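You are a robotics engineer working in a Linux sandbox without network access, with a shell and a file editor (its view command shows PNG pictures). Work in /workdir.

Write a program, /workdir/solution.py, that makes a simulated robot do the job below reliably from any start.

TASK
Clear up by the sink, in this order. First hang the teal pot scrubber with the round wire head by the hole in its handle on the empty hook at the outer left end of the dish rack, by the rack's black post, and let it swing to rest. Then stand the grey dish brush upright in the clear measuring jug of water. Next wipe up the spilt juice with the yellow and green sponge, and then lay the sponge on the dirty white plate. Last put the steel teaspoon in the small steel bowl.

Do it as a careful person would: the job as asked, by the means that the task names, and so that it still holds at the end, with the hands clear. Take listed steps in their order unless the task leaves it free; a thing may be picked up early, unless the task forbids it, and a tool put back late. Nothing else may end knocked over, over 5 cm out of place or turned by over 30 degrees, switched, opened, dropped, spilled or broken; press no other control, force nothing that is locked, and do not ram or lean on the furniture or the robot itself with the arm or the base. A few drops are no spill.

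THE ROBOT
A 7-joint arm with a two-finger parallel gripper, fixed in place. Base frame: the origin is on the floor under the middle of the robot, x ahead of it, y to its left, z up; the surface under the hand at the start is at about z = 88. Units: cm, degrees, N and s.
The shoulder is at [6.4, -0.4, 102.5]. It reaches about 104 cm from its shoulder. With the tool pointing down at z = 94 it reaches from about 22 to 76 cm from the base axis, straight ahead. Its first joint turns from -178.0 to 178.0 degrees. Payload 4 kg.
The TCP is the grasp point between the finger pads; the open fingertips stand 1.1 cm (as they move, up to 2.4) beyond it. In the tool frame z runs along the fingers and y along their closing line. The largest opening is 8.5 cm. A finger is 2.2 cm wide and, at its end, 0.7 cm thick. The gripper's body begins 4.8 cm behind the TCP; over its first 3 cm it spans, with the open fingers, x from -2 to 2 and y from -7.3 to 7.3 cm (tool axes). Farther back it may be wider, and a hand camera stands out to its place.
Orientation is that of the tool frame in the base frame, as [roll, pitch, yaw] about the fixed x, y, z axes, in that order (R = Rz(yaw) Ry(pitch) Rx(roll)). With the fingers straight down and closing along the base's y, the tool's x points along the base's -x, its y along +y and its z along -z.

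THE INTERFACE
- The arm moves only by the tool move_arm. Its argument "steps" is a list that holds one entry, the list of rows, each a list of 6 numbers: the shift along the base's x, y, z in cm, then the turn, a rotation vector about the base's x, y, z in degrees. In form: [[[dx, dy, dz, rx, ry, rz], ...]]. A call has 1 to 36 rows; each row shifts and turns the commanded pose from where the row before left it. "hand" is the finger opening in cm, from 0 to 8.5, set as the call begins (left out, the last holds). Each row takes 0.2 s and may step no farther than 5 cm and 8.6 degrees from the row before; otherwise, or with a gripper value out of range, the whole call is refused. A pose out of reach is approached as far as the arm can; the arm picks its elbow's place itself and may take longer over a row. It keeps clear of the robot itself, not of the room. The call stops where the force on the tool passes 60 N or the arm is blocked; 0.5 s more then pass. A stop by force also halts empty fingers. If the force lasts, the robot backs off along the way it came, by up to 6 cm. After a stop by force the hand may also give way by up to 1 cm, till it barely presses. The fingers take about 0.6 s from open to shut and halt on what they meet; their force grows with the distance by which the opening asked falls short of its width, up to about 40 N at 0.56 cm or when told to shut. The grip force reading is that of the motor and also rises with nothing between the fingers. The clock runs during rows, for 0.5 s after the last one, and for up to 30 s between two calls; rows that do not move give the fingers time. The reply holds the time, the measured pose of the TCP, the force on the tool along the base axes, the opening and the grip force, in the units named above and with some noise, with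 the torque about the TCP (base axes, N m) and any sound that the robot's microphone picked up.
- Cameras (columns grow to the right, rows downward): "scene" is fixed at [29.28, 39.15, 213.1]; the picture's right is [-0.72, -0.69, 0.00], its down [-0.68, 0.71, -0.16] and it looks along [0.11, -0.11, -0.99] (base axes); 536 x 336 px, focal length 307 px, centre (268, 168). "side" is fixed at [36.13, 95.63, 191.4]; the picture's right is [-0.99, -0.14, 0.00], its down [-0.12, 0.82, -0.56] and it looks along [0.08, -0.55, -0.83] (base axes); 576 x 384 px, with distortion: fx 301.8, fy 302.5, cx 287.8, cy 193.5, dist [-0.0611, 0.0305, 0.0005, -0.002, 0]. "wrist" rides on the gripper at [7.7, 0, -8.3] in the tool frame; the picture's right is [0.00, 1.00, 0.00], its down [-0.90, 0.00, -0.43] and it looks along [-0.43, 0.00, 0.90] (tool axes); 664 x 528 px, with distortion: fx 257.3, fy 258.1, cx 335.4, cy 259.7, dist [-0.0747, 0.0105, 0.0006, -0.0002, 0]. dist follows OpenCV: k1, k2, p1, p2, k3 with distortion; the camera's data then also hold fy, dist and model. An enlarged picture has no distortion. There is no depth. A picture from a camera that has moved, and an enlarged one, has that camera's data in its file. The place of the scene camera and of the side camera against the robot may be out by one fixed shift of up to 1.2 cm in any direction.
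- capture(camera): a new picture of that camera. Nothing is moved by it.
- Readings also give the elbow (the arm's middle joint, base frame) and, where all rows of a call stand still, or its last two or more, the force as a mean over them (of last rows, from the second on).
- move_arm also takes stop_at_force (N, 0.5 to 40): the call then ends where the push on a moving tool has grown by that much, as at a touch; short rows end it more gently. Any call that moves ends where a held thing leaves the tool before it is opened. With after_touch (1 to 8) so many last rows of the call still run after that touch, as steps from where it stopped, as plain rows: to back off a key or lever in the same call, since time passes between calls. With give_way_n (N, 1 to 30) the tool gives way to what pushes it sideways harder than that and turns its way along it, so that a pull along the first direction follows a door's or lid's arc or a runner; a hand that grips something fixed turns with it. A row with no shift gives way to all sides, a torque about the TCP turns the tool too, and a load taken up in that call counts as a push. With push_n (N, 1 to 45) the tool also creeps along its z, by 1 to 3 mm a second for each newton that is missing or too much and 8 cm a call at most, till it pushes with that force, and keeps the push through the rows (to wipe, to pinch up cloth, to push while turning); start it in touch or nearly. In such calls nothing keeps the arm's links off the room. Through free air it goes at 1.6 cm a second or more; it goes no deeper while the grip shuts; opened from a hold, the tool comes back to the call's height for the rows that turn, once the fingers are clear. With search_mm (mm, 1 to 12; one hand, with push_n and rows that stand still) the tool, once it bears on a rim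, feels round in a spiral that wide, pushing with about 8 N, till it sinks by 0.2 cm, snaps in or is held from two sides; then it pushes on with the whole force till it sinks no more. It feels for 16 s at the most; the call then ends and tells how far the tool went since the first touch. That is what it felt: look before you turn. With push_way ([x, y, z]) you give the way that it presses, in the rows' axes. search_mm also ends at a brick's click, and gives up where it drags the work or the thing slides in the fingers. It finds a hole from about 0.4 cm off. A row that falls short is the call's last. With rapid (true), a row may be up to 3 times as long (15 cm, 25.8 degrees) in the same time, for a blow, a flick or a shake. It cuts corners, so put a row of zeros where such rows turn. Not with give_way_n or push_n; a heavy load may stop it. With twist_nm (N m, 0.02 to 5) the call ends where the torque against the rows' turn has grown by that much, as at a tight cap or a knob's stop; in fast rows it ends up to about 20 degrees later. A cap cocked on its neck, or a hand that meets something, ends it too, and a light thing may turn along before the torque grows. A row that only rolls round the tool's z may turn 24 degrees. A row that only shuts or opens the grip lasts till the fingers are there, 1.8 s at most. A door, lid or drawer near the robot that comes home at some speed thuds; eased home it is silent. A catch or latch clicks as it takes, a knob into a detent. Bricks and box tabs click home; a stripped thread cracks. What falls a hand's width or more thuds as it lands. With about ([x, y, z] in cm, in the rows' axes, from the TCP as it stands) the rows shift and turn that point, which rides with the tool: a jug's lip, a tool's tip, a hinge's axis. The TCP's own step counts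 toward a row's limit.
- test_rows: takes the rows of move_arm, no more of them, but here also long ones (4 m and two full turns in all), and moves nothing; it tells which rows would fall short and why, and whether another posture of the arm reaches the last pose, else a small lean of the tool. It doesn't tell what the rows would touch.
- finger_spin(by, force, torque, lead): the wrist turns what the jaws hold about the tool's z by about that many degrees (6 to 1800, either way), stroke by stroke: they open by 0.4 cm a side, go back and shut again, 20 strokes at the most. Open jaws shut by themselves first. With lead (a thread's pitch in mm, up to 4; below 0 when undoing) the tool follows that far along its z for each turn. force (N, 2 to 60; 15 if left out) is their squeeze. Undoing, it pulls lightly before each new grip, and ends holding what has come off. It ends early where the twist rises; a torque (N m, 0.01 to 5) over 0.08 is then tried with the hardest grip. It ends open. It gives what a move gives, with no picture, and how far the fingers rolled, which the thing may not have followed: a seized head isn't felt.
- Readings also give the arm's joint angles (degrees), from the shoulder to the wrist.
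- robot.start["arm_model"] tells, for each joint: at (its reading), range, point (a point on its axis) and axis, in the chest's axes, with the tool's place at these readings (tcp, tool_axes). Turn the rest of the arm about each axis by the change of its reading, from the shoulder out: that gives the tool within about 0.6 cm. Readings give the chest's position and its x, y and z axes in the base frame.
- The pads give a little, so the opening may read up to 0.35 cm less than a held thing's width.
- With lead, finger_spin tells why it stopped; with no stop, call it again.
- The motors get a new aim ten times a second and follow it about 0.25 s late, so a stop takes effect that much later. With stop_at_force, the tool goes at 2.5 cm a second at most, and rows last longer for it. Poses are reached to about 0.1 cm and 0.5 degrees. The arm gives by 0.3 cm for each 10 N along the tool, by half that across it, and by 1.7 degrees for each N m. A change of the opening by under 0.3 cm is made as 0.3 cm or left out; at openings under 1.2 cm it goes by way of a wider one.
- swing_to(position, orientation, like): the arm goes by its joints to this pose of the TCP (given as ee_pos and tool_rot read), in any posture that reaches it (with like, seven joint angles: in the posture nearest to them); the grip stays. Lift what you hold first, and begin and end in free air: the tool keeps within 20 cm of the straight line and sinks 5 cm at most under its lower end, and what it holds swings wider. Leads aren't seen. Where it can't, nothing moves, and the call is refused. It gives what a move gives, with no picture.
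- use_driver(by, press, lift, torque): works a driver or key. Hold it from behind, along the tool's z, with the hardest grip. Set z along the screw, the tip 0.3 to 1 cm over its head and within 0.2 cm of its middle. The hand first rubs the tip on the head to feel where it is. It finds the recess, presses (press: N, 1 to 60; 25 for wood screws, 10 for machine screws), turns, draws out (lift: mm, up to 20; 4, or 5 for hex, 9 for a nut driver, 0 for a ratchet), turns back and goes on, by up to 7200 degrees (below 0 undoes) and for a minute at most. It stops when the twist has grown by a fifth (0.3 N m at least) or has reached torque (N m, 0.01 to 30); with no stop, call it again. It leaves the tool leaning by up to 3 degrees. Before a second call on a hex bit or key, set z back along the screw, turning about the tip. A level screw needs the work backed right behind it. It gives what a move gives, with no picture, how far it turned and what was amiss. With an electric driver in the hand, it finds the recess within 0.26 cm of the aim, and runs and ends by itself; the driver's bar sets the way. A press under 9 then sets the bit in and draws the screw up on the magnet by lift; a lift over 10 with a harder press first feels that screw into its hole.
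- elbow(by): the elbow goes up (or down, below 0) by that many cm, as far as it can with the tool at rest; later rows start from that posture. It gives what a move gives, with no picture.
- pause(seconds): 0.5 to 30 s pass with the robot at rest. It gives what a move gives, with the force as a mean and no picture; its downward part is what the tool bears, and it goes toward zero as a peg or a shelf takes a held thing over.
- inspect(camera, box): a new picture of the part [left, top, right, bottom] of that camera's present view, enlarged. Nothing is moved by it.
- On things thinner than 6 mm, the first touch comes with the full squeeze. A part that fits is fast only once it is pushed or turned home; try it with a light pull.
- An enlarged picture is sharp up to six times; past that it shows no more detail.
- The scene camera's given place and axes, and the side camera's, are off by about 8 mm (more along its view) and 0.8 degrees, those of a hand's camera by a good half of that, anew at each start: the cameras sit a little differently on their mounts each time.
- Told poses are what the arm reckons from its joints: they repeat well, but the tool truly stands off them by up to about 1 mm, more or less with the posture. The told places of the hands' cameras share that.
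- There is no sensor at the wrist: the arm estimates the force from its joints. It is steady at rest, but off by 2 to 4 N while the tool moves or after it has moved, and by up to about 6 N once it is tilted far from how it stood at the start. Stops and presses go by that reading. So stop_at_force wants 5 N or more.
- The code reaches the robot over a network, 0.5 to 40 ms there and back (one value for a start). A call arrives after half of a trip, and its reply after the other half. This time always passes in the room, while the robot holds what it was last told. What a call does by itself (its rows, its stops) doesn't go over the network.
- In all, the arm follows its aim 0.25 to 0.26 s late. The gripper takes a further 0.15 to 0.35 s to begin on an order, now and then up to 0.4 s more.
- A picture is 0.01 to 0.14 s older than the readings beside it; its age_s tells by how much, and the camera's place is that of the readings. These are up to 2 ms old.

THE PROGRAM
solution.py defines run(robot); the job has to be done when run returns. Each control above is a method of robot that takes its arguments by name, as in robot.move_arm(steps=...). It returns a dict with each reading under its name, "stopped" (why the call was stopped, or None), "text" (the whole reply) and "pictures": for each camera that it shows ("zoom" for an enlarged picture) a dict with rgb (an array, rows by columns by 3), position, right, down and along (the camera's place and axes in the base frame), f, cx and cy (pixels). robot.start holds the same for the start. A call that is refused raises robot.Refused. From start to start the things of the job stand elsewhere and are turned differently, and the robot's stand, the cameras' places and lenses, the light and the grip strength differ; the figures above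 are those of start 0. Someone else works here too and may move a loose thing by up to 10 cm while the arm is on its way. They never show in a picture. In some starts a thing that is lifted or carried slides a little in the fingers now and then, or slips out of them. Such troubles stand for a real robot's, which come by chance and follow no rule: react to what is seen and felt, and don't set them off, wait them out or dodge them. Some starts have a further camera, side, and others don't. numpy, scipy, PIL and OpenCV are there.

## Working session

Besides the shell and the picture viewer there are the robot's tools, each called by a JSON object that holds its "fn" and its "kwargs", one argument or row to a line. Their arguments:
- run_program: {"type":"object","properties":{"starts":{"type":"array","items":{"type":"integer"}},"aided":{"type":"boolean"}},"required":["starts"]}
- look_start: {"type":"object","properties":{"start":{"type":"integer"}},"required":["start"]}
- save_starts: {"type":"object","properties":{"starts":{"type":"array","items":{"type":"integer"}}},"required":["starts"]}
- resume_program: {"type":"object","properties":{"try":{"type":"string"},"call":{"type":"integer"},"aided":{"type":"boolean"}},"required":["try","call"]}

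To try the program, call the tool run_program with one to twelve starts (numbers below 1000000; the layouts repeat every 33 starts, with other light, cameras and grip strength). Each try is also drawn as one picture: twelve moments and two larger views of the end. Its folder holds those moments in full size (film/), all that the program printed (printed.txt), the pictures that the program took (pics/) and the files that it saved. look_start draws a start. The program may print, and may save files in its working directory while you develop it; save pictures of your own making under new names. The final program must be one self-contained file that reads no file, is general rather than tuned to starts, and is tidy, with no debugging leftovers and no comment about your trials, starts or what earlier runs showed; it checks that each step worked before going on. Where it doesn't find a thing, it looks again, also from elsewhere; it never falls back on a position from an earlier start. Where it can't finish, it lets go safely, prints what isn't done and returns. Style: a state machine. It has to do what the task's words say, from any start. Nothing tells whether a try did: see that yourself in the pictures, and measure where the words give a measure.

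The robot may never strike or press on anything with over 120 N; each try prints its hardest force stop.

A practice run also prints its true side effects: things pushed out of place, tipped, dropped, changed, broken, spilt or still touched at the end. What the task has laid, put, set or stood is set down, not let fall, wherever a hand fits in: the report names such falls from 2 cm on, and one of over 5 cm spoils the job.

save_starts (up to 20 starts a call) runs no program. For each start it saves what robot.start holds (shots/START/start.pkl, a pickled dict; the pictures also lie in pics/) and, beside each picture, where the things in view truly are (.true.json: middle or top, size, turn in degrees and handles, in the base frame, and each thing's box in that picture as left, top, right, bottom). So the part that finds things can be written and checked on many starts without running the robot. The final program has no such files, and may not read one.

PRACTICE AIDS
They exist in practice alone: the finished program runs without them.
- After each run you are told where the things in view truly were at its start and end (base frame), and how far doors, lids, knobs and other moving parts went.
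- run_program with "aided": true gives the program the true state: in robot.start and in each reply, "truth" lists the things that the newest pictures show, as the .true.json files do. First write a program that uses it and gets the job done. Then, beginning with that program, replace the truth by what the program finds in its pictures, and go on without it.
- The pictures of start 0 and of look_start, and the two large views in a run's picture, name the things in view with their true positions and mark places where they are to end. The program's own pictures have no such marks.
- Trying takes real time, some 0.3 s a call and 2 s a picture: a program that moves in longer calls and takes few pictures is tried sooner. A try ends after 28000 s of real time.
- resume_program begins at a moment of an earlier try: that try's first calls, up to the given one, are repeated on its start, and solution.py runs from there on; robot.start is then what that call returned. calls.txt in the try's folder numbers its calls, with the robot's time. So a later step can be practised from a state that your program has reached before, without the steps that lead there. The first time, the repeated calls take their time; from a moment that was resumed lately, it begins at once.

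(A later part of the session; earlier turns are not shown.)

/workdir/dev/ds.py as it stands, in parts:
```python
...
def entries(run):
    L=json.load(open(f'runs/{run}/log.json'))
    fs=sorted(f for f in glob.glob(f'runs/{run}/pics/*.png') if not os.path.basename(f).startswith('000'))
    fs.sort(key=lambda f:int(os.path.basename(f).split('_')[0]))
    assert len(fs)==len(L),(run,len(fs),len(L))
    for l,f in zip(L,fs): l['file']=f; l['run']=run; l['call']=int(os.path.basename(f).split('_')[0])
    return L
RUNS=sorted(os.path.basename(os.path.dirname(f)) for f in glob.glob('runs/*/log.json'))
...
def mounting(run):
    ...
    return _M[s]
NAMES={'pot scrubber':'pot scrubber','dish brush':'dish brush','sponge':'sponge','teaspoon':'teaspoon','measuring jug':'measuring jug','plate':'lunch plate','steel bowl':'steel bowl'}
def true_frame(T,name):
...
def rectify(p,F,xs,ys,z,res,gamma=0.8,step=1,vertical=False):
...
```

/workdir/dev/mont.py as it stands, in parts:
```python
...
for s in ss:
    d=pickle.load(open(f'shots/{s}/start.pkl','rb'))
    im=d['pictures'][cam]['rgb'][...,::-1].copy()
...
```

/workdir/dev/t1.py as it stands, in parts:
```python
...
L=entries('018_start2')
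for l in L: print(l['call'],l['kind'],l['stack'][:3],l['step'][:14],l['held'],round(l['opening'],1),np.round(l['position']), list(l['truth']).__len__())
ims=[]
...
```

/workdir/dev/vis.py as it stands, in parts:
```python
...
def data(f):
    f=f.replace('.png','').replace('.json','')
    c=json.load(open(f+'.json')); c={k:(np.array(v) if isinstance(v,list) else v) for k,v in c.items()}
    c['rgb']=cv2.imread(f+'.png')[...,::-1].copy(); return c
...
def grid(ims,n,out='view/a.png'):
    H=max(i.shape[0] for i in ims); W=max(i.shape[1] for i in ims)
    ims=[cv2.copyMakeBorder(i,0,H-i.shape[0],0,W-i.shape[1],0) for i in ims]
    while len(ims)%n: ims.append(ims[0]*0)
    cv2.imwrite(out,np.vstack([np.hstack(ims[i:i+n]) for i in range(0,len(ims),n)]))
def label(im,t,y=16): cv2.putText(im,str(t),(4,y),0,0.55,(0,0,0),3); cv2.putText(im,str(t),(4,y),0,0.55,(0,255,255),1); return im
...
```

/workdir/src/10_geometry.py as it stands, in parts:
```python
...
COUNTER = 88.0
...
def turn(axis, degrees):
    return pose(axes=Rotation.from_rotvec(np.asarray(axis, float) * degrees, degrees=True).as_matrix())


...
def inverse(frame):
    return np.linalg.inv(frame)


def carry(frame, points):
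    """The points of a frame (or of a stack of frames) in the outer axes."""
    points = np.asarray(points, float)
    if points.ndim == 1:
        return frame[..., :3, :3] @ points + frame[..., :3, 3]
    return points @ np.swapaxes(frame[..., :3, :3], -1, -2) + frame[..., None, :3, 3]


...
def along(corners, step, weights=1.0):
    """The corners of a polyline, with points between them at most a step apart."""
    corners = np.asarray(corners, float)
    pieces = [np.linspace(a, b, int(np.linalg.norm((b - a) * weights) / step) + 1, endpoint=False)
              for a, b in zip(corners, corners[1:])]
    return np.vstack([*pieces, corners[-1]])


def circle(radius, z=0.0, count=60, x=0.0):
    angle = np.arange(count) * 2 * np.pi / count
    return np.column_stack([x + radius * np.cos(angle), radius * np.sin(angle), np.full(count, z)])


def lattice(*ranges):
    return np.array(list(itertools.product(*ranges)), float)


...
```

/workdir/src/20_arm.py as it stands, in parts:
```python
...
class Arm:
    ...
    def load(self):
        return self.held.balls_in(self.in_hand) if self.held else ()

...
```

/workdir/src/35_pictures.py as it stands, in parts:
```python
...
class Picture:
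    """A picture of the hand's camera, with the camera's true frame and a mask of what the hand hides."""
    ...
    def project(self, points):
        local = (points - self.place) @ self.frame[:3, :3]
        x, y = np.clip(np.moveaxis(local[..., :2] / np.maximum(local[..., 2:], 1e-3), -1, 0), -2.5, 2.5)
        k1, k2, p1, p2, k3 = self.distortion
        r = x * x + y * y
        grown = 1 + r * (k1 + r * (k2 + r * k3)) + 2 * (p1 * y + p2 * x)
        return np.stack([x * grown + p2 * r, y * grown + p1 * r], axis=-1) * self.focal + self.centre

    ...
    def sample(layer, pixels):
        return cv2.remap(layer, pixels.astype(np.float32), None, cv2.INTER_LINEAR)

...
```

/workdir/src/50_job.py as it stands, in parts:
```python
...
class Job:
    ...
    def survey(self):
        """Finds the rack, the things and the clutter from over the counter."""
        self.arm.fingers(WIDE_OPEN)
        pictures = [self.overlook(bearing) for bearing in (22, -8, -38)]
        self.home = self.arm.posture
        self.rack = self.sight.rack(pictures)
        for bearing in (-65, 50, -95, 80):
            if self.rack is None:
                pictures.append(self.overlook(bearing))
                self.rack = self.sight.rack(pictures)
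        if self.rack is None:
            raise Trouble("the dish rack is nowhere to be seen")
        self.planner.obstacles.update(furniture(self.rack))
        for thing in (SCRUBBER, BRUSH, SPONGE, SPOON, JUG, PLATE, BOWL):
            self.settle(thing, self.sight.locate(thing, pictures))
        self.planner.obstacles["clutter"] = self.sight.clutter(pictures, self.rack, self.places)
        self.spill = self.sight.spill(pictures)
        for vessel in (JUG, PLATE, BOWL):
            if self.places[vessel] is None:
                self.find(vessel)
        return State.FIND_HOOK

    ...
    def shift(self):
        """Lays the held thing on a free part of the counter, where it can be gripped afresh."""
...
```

View /workdir/view/a.png

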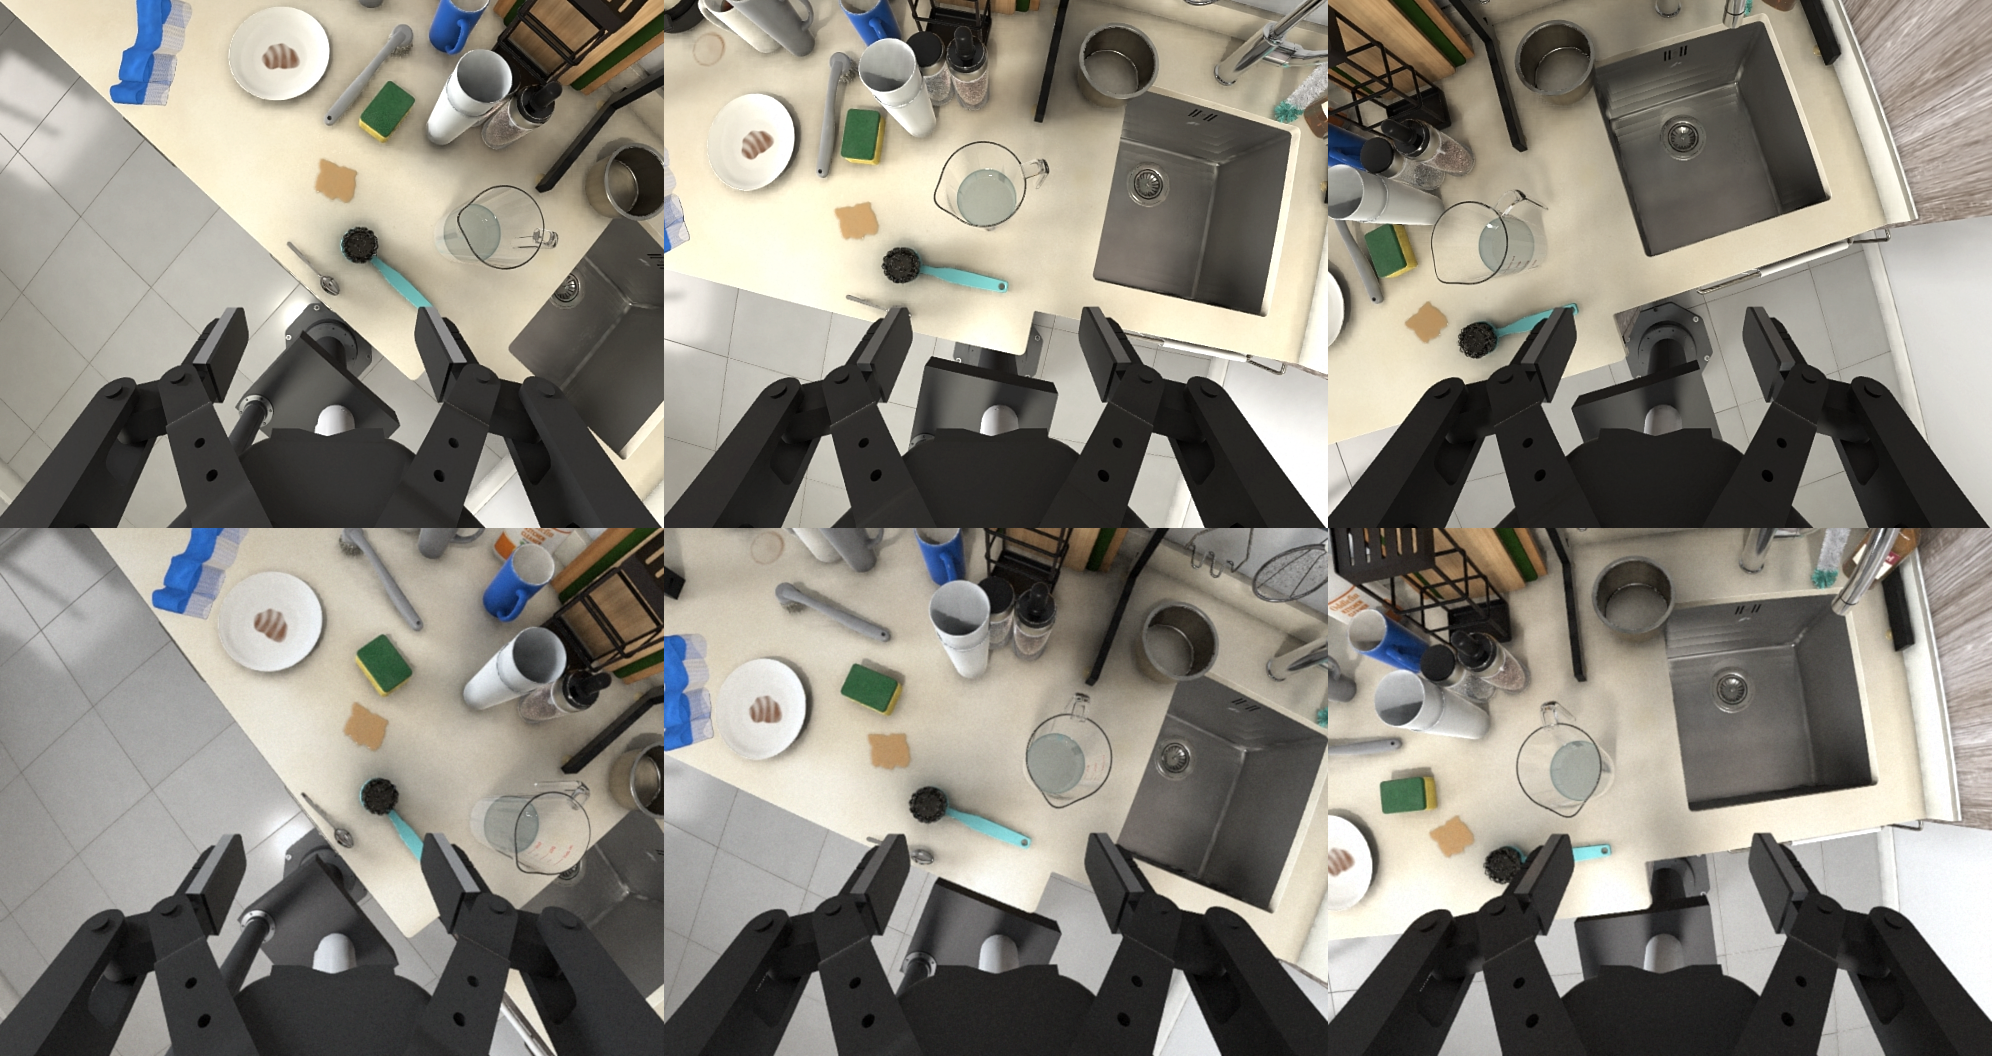

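```bash
cd /workdir/dev && cat > t2.py <<'E'
from ds import *
np.set_printoptions(precision=2,suppress=True,linewidth=200)
def feat(l): return np.stack([l.mean(-1), l[...,0]-l[...,2], l[...,1]-(l[...,0]+l[...,2])/2],-1)
parts={'teal':('pot scrubber',lattice(range(2,14),(0,),(.7,))),'wire':('pot scrubber',circle(1.5,3,12,19.3)),'grey':('dish brush',along([(-9,0,1.3),(-7,0,1.6),(4,0,3.1)],1)),
'green':('sponge',circle(2,3.2,12)),'white':('plate',circle(7.5,1.3,24)),'water':('measuring jug',circle(2,5,12)),'bowl':('steel bowl',circle(3,2,12)),'foot':('rack',lattice(range(2,16),(0,),(2.3,))),'spoon':('teaspoon',along([(-6,0,.15),(-2,0,.62),(0,0,1)],.5)),'spb':('teaspoon',circle(.8,.8,12,4.75))}
for run in RUNS:
    L=entries(run); s=int(run.split('start')[1]); st=pickle.load(open(f'shots/{s}/start.pkl','rb')); sc=st['pictures']['scene']
    aim=sc['position']+sc['along']*(COUNTER-sc['position'][2])/sc['along'][2]
    P=[Picture(data(l['file']),mounting(run)) for l in L[:3]]
    pts=aim+np.vstack([circle(r) for r in (4,8,12,16,20)])
    def smp(p,pts):
        px=p.project(pts)[None]; ok=(px[0,:,0]>0)&(px[0,:,0]<663)&(px[0,:,1]>0)&(px[0,:,1]<290); return p.sample(p.light,px)[0][ok]
    cs=[np.median(smp(p,pts),0) for p in P]; c=np.median(np.vstack([smp(p,pts) for p in P]),0)
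    T=L[2]['known']; rk=true_frame(T,'rack')
    out=f"{s:2d} aim(rack) {carry(inverse(rk),aim)[:2].round(0)} c {(np.exp(c)-16).round(0)} lv {[round(float(x.mean()-c.mean()),2) for x in cs]}"
    print(out)
    o='     '
    for k,(n,pt) in parts.items():
        F=true_frame(T,n)
        if F is None: continue
        v=np.vstack([smp(p,carry(F,pt)) for p in P]); 
        if len(v): o+=f"{k}{np.median(feat(v-c),0)} "
    v=np.vstack([smp(p,carry(rk@shift(-27,30.8),circle(1.5))) for p in P]); o+=f"juice{np.median(feat(v-c),0)}"
    print(o.replace('[ ','[').replace('  ',' '))
E
python t2.py
```

```text
 0 aim(rack) [-27.  18.] c [148. 142. 127.] lv [-0.01, 0.01, 0.01]
   teal[-0.19 -0.53 0.18] wire[-1.23 0.01 -0. ] grey[-0.22 -0.1 -0.02] green[-0.85 -0.22 0.36] white[0.27 -0.08 -0.01] water[-0.23 -0.05 0.01] bowl[-0.63 0.02 0. ] foot[-1.58 -0.08 -0.01] spoon[-0.25 -0.03 0. ] spb[-0.38 -0.05 -0.01] juice[-0.21 0.42 0.03]
 4 aim(rack) [-14.  23.] c [164. 155. 135.] lv [-0.0, 0.07, -0.13]
   grey[-0.15 -0.1 -0.02] green[-0.92 -0.25 0.38] white[0.09 -0.12 -0.02] water[-0.11 -0.06 0.01] bowl[-0.65 0.01 -0.01] foot[-1.27 0.02 -0.01] juice[-0.18 0.4  0.02]
 6 aim(rack) [-19.  10.] c [171. 162. 144.] lv [-0.1, 0.03, 0.14]
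   teal[-0.18 -0.55 0.19] wire[-1.39 -0.01 -0. ] grey[-0.22 -0.14 -0.02] green[-0.86 -0.21 0.33] white[0.15 -0.09 -0.01] water[-0.28 -0.05 0.01] bowl[-0.73 0.03 0. ] foot[-1.64 -0.06 -0.01] spoon[-0.41 -0.05 -0.01] spb[-0.57 -0.06 -0.02] juice[-0.34 0.42 0.03]
11 aim(rack) [-8. 15.] c [167. 165. 148.] lv [0.05, -0.07, 0.06]
   wire[-1.09 -0.02 -0.01] grey[-0.15 -0.13 -0.02] green[-0.8 -0.24 0.37] white[0.26 -0.08 -0.02] water[-0.18 -0.07 0.01] bowl[-0.62 -0.02 -0.01] foot[-1.5 -0.07 -0.01] spoon[0.2 -0.03 -0. ] juice[-0.15 0.36 0.03]
15 aim(rack) [-27.  17.] c [198. 174. 146.] lv [0.0, -0.01, 0.01]
   wire[-1.22 -0.  -0.01] grey[-0.26 -0.08 -0.02] green[-0.86 -0.23 0.37] white[0.28 -0.1 -0.01] water[-0.2 -0.07 0.02] bowl[-0.64 0.01 0. ] foot[-1.55 -0.08 -0.02] spoon[-0.21 -0.03 -0.01] spb[-0.31 -0.08 -0.01] juice[-0.25 0.42 0.03]
18 aim(rack) [-21.  17.] c [147. 149. 144.] lv [-0.03, 0.02, -0.01]
   teal[-0.29 -0.51 0.17] wire[-1.22 -0.02 0. ] grey[-0.09 -0.12 -0.02] green[-0.8 -0.22 0.36] white[0.25 -0.06 -0.01] water[-0.16 -0.07 0.01] bowl[-0.63 0.01 -0. ] foot[-1.56 -0.02 -0.01] spoon[-0.04 -0.04 -0.01] spb[-0.36 -0.07 -0.02] juice[-0.18 0.36 0.03]
19 aim(rack) [-19.  19.] c [196. 188. 173.] lv [-0.05, 0.01, 0.08]
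   teal[-0.27 -0.52 0.19] wire[-1.31 -0.  0. ] grey[-0.36 -0.12 -0.02] green[-0.86 -0.21 0.37] white[0.18 -0.09 -0.01] water[-0.18 -0.07 0.01] bowl[-0.67 0.02 0.01] foot[-1.64 -0.07 -0.01] spoon[-0.31 -0.03 -0.01] juice[-0.26 0.4  0.03]
 2 aim(rack) [-19.  11.] c [191. 184. 164.] lv [-0.03, 0.1, -0.05]
   teal[-0.17 -0.55 0.19] wire[-1.23 0.03 -0. ] grey[-0.21 -0.09 -0.02] green[-0.76 -0.2  0.35] white[0.26 -0.06 -0.02] water[-0.12 -0.05 0.01] bowl[-0.67 0.05 0. ] foot[-1.6 -0.06 -0.02] spoon[-0.22 -0.03 -0.01] spb[-0.39 -0.03 -0.02] juice[-0.13 0.4  0.04]
20 aim(rack) [-15.  13.] c [148. 148. 136.] lv [0.01, -0.02, 0.03]
   teal[-0.09 -0.54 0.18] wire[-1.18 0.  0. ] grey[-0.25 -0.12 -0.02] green[-0.91 -0.23 0.37] white[0.12 -0.08 -0.01] water[-0.25 -0.07 0.01] bowl[-0.71 0.01 0. ] foot[-1.64 -0.05 -0.01] spoon[-0.28 -0.04 -0.01] spb[-0.35 -0.06 -0.01] juice[-0.26 0.36 0.03]
24 aim(rack) [-20.  17.] c [197. 182. 160.] lv [0.01, -0.03, 0.02]
   teal[-0.22 -0.54 0.18] wire[-1.25 -0.  -0. ] grey[-0.15 -0.12 -0.02] green[-0.9 -0.23 0.36] white[0.23 -0.08 -0.01] water[-0.27 -0.05 0.01] bowl[-0.79 0.02 0. ] foot[-1.6 -0.08 -0.02] spoon[0.05 0.01 -0. ] spb[-0.48 -0.07 -0.01] juice[-0.2  0.39 0.03]
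26 aim(rack) [-21.  21.] c [231. 217. 199.] lv [0.07, -0.02, 0.01]
   teal[-0.11 -0.55 0.17] wire[-1.2 -0. -0. ] grey[-0.23 -0.14 -0.02] green[-1.04 -0.22 0.36] white[0.12 -0.1 -0.01] water[-0.32 -0.07 0.01] bowl[-0.83 0.01 -0. ] foot[-1.72 -0.09 -0.02] spoon[-0.43 -0.03 -0.01] spb[-0.54 -0.06 -0.01] juice[-0.34 0.37 0.03]
29 aim(rack) [-19.  24.] c [182. 169. 145.] lv [-0.03, 0.02, 0.04]
   grey[-0.24 -0.17 -0.03] green[-0.95 -0.29 0.39] white[0.15 -0.11 -0.01] water[-0.18 -0.06 0.01] bowl[-0.67 -0.01 -0. ] foot[-1.55 -0.05 -0.02] juice[-0.19 0.38 0.03]
31 aim(rack) [-18.  20.] c [172. 155. 132.] lv [-0.07, 0.0, 0.05]
   teal[-0.41 -0.59 0.19] wire[-1.43 -0.03 -0. ] grey[-0.35 -0.09 -0.02] green[-0.85 -0.21 0.28] white[0.19 -0.08 -0.01] water[-0.33 -0.07 0.01] bowl[-0.92 0.01 -0. ] foot[-1.62 -0.08 -0.02] spoon[-0.42 -0.04 -0.01] spb[-0.59 -0.06 -0.01] juice[-0.31 0.42 0.02]
 7 aim(rack) [-17.  16.] c [196. 173. 154.] lv [-0.03, 0.02, 0.09]
   wire[-1.16 -0.03 -0. ] grey[-0.28 -0.13 -0.02] green[-0.86 -0.22 0.35] white[0.19 -0.08 -0.02] water[-0.23 -0.06 0.01] bowl[-0.69 0.02 0. ] foot[-1.64 -0.08 -0.02] spb[-0.47 -0.04 -0.01] juice[-0.33 0.44 0.03]
 9 aim(rack) [-24.  13.] c [203. 194. 179.] lv [0.03, -0.01, -0.03]
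   teal[-0.16 -0.58 0.19] wire[-1.2 -0. -0. ] grey[-0.17 -0.13 -0.02] green[-0.81 -0.22 0.35] white[0.22 -0.08 -0.01] water[-0.18 -0.09 0.01] bowl[-0.74 0.  0. ] foot[-1.61 -0.04 -0.01] spoon[-0.27 -0.04 -0.01] spb[-0.36 -0.09 -0.02] juice[-0.18 0.35 0.03]
```

```bash
cd /workdir/dev && cat > t3.py <<'E'
from ds import *
ims=[]
for run in RUNS:
    L=entries(run)
    for i,l in enumerate(L):
        if 'recover' in l['stack'] :
            n={'hang':'pot scrubber','stan':'dish brush','wipe':'sponge','lay ':'sponge','put ':'teaspoon'}[l['step'][:4]]
            t=l['truth'].get(n)
            print(run,l['call'],n,t and {k:t[k] for k in t if k in('centre','tilt','yaw','size')})
            if t and n in('pot scrubber','dish brush','sponge'):
                p=Picture(data(l['file']),mounting(run)); F=shift(*t['centre'][:2],COUNTER)@turn(Z,t['yaw']+(90 if n=='pot scrubber' else 0))
                ims.append(label(rectify(p,F,(-15,15),(-7,7),1.0,0.08,step=50),f"{run[4:]} {l['call']} {t.get('tilt')}"))
grid(ims,5)
E
python t3.py
```

```text
017_start0 151 teaspoon {'centre': [29.0, 32.9, 88.7], 'size': [14.0, 2.9, 1.4], 'yaw': -64.0, 'tilt': 18}
017_start0 165 teaspoon {'centre': [44.0, 41.4, 88.8], 'size': [14.0, 2.9, 1.4], 'yaw': -53.0, 'tilt': 176}
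017_start4 102 dish brush {'centre': [54.8, 49.6, 90.0], 'size': [25.0, 5.0, 3.9], 'yaw': 91.0, 'tilt': 0}
017_start6 174 teaspoon {'centre': [40.5, 28.1, 88.7], 'size': [14.0, 2.9, 1.4], 'yaw': 76.0, 'tilt': 13}
017_start6 186 teaspoon {'centre': [40.0, 25.5, 88.7], 'size': [14.0, 2.9, 1.4], 'yaw': 64.0, 'tilt': 13}
018_start15 174 teaspoon {'centre': [81.9, -12.9, 91.8], 'size': [14.0, 2.9, 1.4], 'yaw': 50.0, 'tilt': 29}
018_start15 193 teaspoon {'centre': [82.1, -12.9, 91.8], 'size': [14.0, 2.9, 1.4], 'yaw': 51.0, 'tilt': 30}
018_start15 205 teaspoon {'centre': [83.1, -11.4, 91.5], 'size': [14.0, 2.9, 1.4], 'yaw': 49.0, 'tilt': 28}
018_start15 217 teaspoon {'centre': [86.2, -12.9, 91.5], 'size': [14.0, 2.9, 1.4], 'yaw': 46.0, 'tilt': 29}
018_start15 220 teaspoon {'centre': [86.2, -12.9, 91.5], 'size': [14.0, 2.9, 1.4], 'yaw': 46.0, 'tilt': 29}
018_start15 223 teaspoon {'centre': [86.2, -12.9, 91.5], 'size': [14.0, 2.9, 1.4], 'yaw': 46.0, 'tilt': 29}
018_start15 227 teaspoon {'centre': [86.2, -12.9, 91.5], 'size': [14.0, 2.9, 1.4], 'yaw': 46.0, 'tilt': 29}
018_start2 162 teaspoon {'centre': [32.2, 30.3, 88.7], 'size': [14.0, 2.9, 1.4], 'yaw': -92.0, 'tilt': 18}
018_start20 41 pot scrubber {'centre': [29.6, -28.8, 89.4], 'size': [6.8, 3.1, 23.7], 'yaw': -98.0, 'tilt': 91}
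018_start24 41 pot scrubber {'centre': [32.4, 21.7, 89.4], 'size': [6.8, 3.1, 23.7], 'yaw': -2.0, 'tilt': 91}
018_start24 192 teaspoon {'centre': [61.0, -1.1, 97.9], 'size': [14.0, 2.9, 1.4], 'yaw': 24.0, 'tilt': 50}
018_start24 197 teaspoon {'centre': [61.0, -1.1, 97.9], 'size': [14.0, 2.9, 1.4], 'yaw': 24.0, 'tilt': 50}
018_start24 200 teaspoon {'centre': [61.0, -1.1, 97.9], 'size': [14.0, 2.9, 1.4], 'yaw': 24.0, 'tilt': 50}
018_start24 203 teaspoon {'centre': [61.0, -1.1, 97.9], 'size': [14.0, 2.9, 1.4], 'yaw': 24.0, 'tilt': 50}
018_start24 206 teaspoon {'centre': [61.0, -1.1, 97.9], 'size': [14.0, 2.9, 1.4], 'yaw': 24.0, 'tilt': 50}
018_start24 209 teaspoon {'centre': [61.0, -1.1, 97.9], 'size': [14.0, 2.9, 1.4], 'yaw': 24.0, 'tilt': 50}
018_start24 213 teaspoon {'centre': [61.0, -1.1, 97.9], 'size': [14.0, 2.9, 1.4], 'yaw': 24.0, 'tilt': 50}
018_start26 42 pot scrubber {'centre': [15.3, -26.3, 89.4], 'size': [6.8, 3.1, 23.7], 'yaw': -82.0, 'tilt': 91}
018_start26 58 pot scrubber {'centre': [15.1, -26.4, 89.4], 'size': [6.8, 3.1, 23.7], 'yaw': -82.0, 'tilt': 91}
018_start26 74 pot scrubber {'centre': [14.3, -26.4, 89.4], 'size': [6.8, 3.1, 23.7], 'yaw': -82.0, 'tilt': 91}
018_start26 90 pot scrubber {'centre': [14.1, -26.4, 89.4], 'size': [6.8, 3.1, 23.7], 'yaw': -83.0, 'tilt': 91}
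018_start26 108 pot scrubber {'centre': [13.9, -26.3, 89.4], 'size': [6.8, 3.1, 23.7], 'yaw': -84.0, 'tilt': 91}
018_start26 208 dish brush {'centre': [15.9, -31.6, 89.2], 'size': [25.0, 5.0, 3.9], 'yaw': -21.0, 'tilt': 165}
018_start26 304 teaspoon {'centre': [6.2, -59.3, 88.7], 'size': [14.0, 2.9, 1.4], 'yaw': 144.0, 'tilt': 18}
018_start29 38 pot scrubber {'centre': [38.3, -8.6, 89.4], 'size': [6.8, 3.1, 23.7], 'yaw': -7.0, 'tilt': 91}
018_start29 184 teaspoon {'centre': [23.5, 1.7, 88.7], 'size': [14.0, 2.9, 1.4], 'yaw': 110.0, 'tilt': 5}
018_start29 202 teaspoon {'centre': [25.0, 2.2, 88.7], 'size': [14.0, 2.9, 1.4], 'yaw': 112.0, 'tilt': 5}
018_start31 81 dish brush {'centre': [64.1, 43.8, 90.0], 'size': [25.0, 5.0, 3.9], 'yaw': 0.0, 'tilt': 3}
018_start31 127 dish brush {'centre': [74.4, 10.4, 98.8], 'size': [25.0, 5.0, 3.9], 'yaw': 23.0, 'tilt': 120}
018_start31 130 dish brush {'centre': [74.4, 10.4, 98.8], 'size': [25.0, 5.0, 3.9], 'yaw': 23.0, 'tilt': 120}
018_start31 133 dish brush {'centre': [74.4, 10.4, 98.8], 'size': [25.0, 5.0, 3.9], 'yaw': 23.0, 'tilt': 120}
018_start31 137 dish brush {'centre': [74.4, 10.4, 98.8], 'size': [25.0, 5.0, 3.9], 'yaw': 23.0, 'tilt': 120}
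018_start31 140 dish brush {'centre': [74.4, 10.4, 98.8], 'size': [25.0, 5.0, 3.9], 'yaw': 23.0, 'tilt': 120}
018_start31 143 dish brush {'centre': [74.4, 10.4, 98.8], 'size': [25.0, 5.0, 3.9], 'yaw': 23.0, 'tilt': 120}
018_start9 164 teaspoon {'centre': [74.1, 8.5, 88.7], 'size': [14.0, 2.9, 1.4], 'yaw': -92.0, 'tilt': 18}
018_start9 183 teaspoon {'centre': [74.1, 8.5, 88.7], 'size': [14.0, 2.9, 1.4], 'yaw': -92.0, 'tilt': 18}
018_start9 201 teaspoon {'centre': [74.1, 8.5, 88.7], 'size': [14.0, 2.9, 1.4], 'yaw': -92.0, 'tilt': 18}
018_start9 220 teaspoon {'centre': [74.1, 8.5, 88.7], 'size': [14.0, 2.9, 1.4], 'yaw': -92.0, 'tilt': 18}
018_start9 237 teaspoon {'centre': [74.1, 8.5, 88.7], 'size': [14.0, 2.9, 1.4], 'yaw': -92.0, 'tilt': 18}
018_start9 253 teaspoon {'centre': [74.1, 8.5, 88.7], 'size': [14.0, 2.9, 1.4], 'yaw': -92.0, 'tilt': 18}
018_start9 269 teaspoon {'centre': [74.1, 8.5, 88.7], 'size': [14.0, 2.9, 1.4], 'yaw': -92.0, 'tilt': 18}
```

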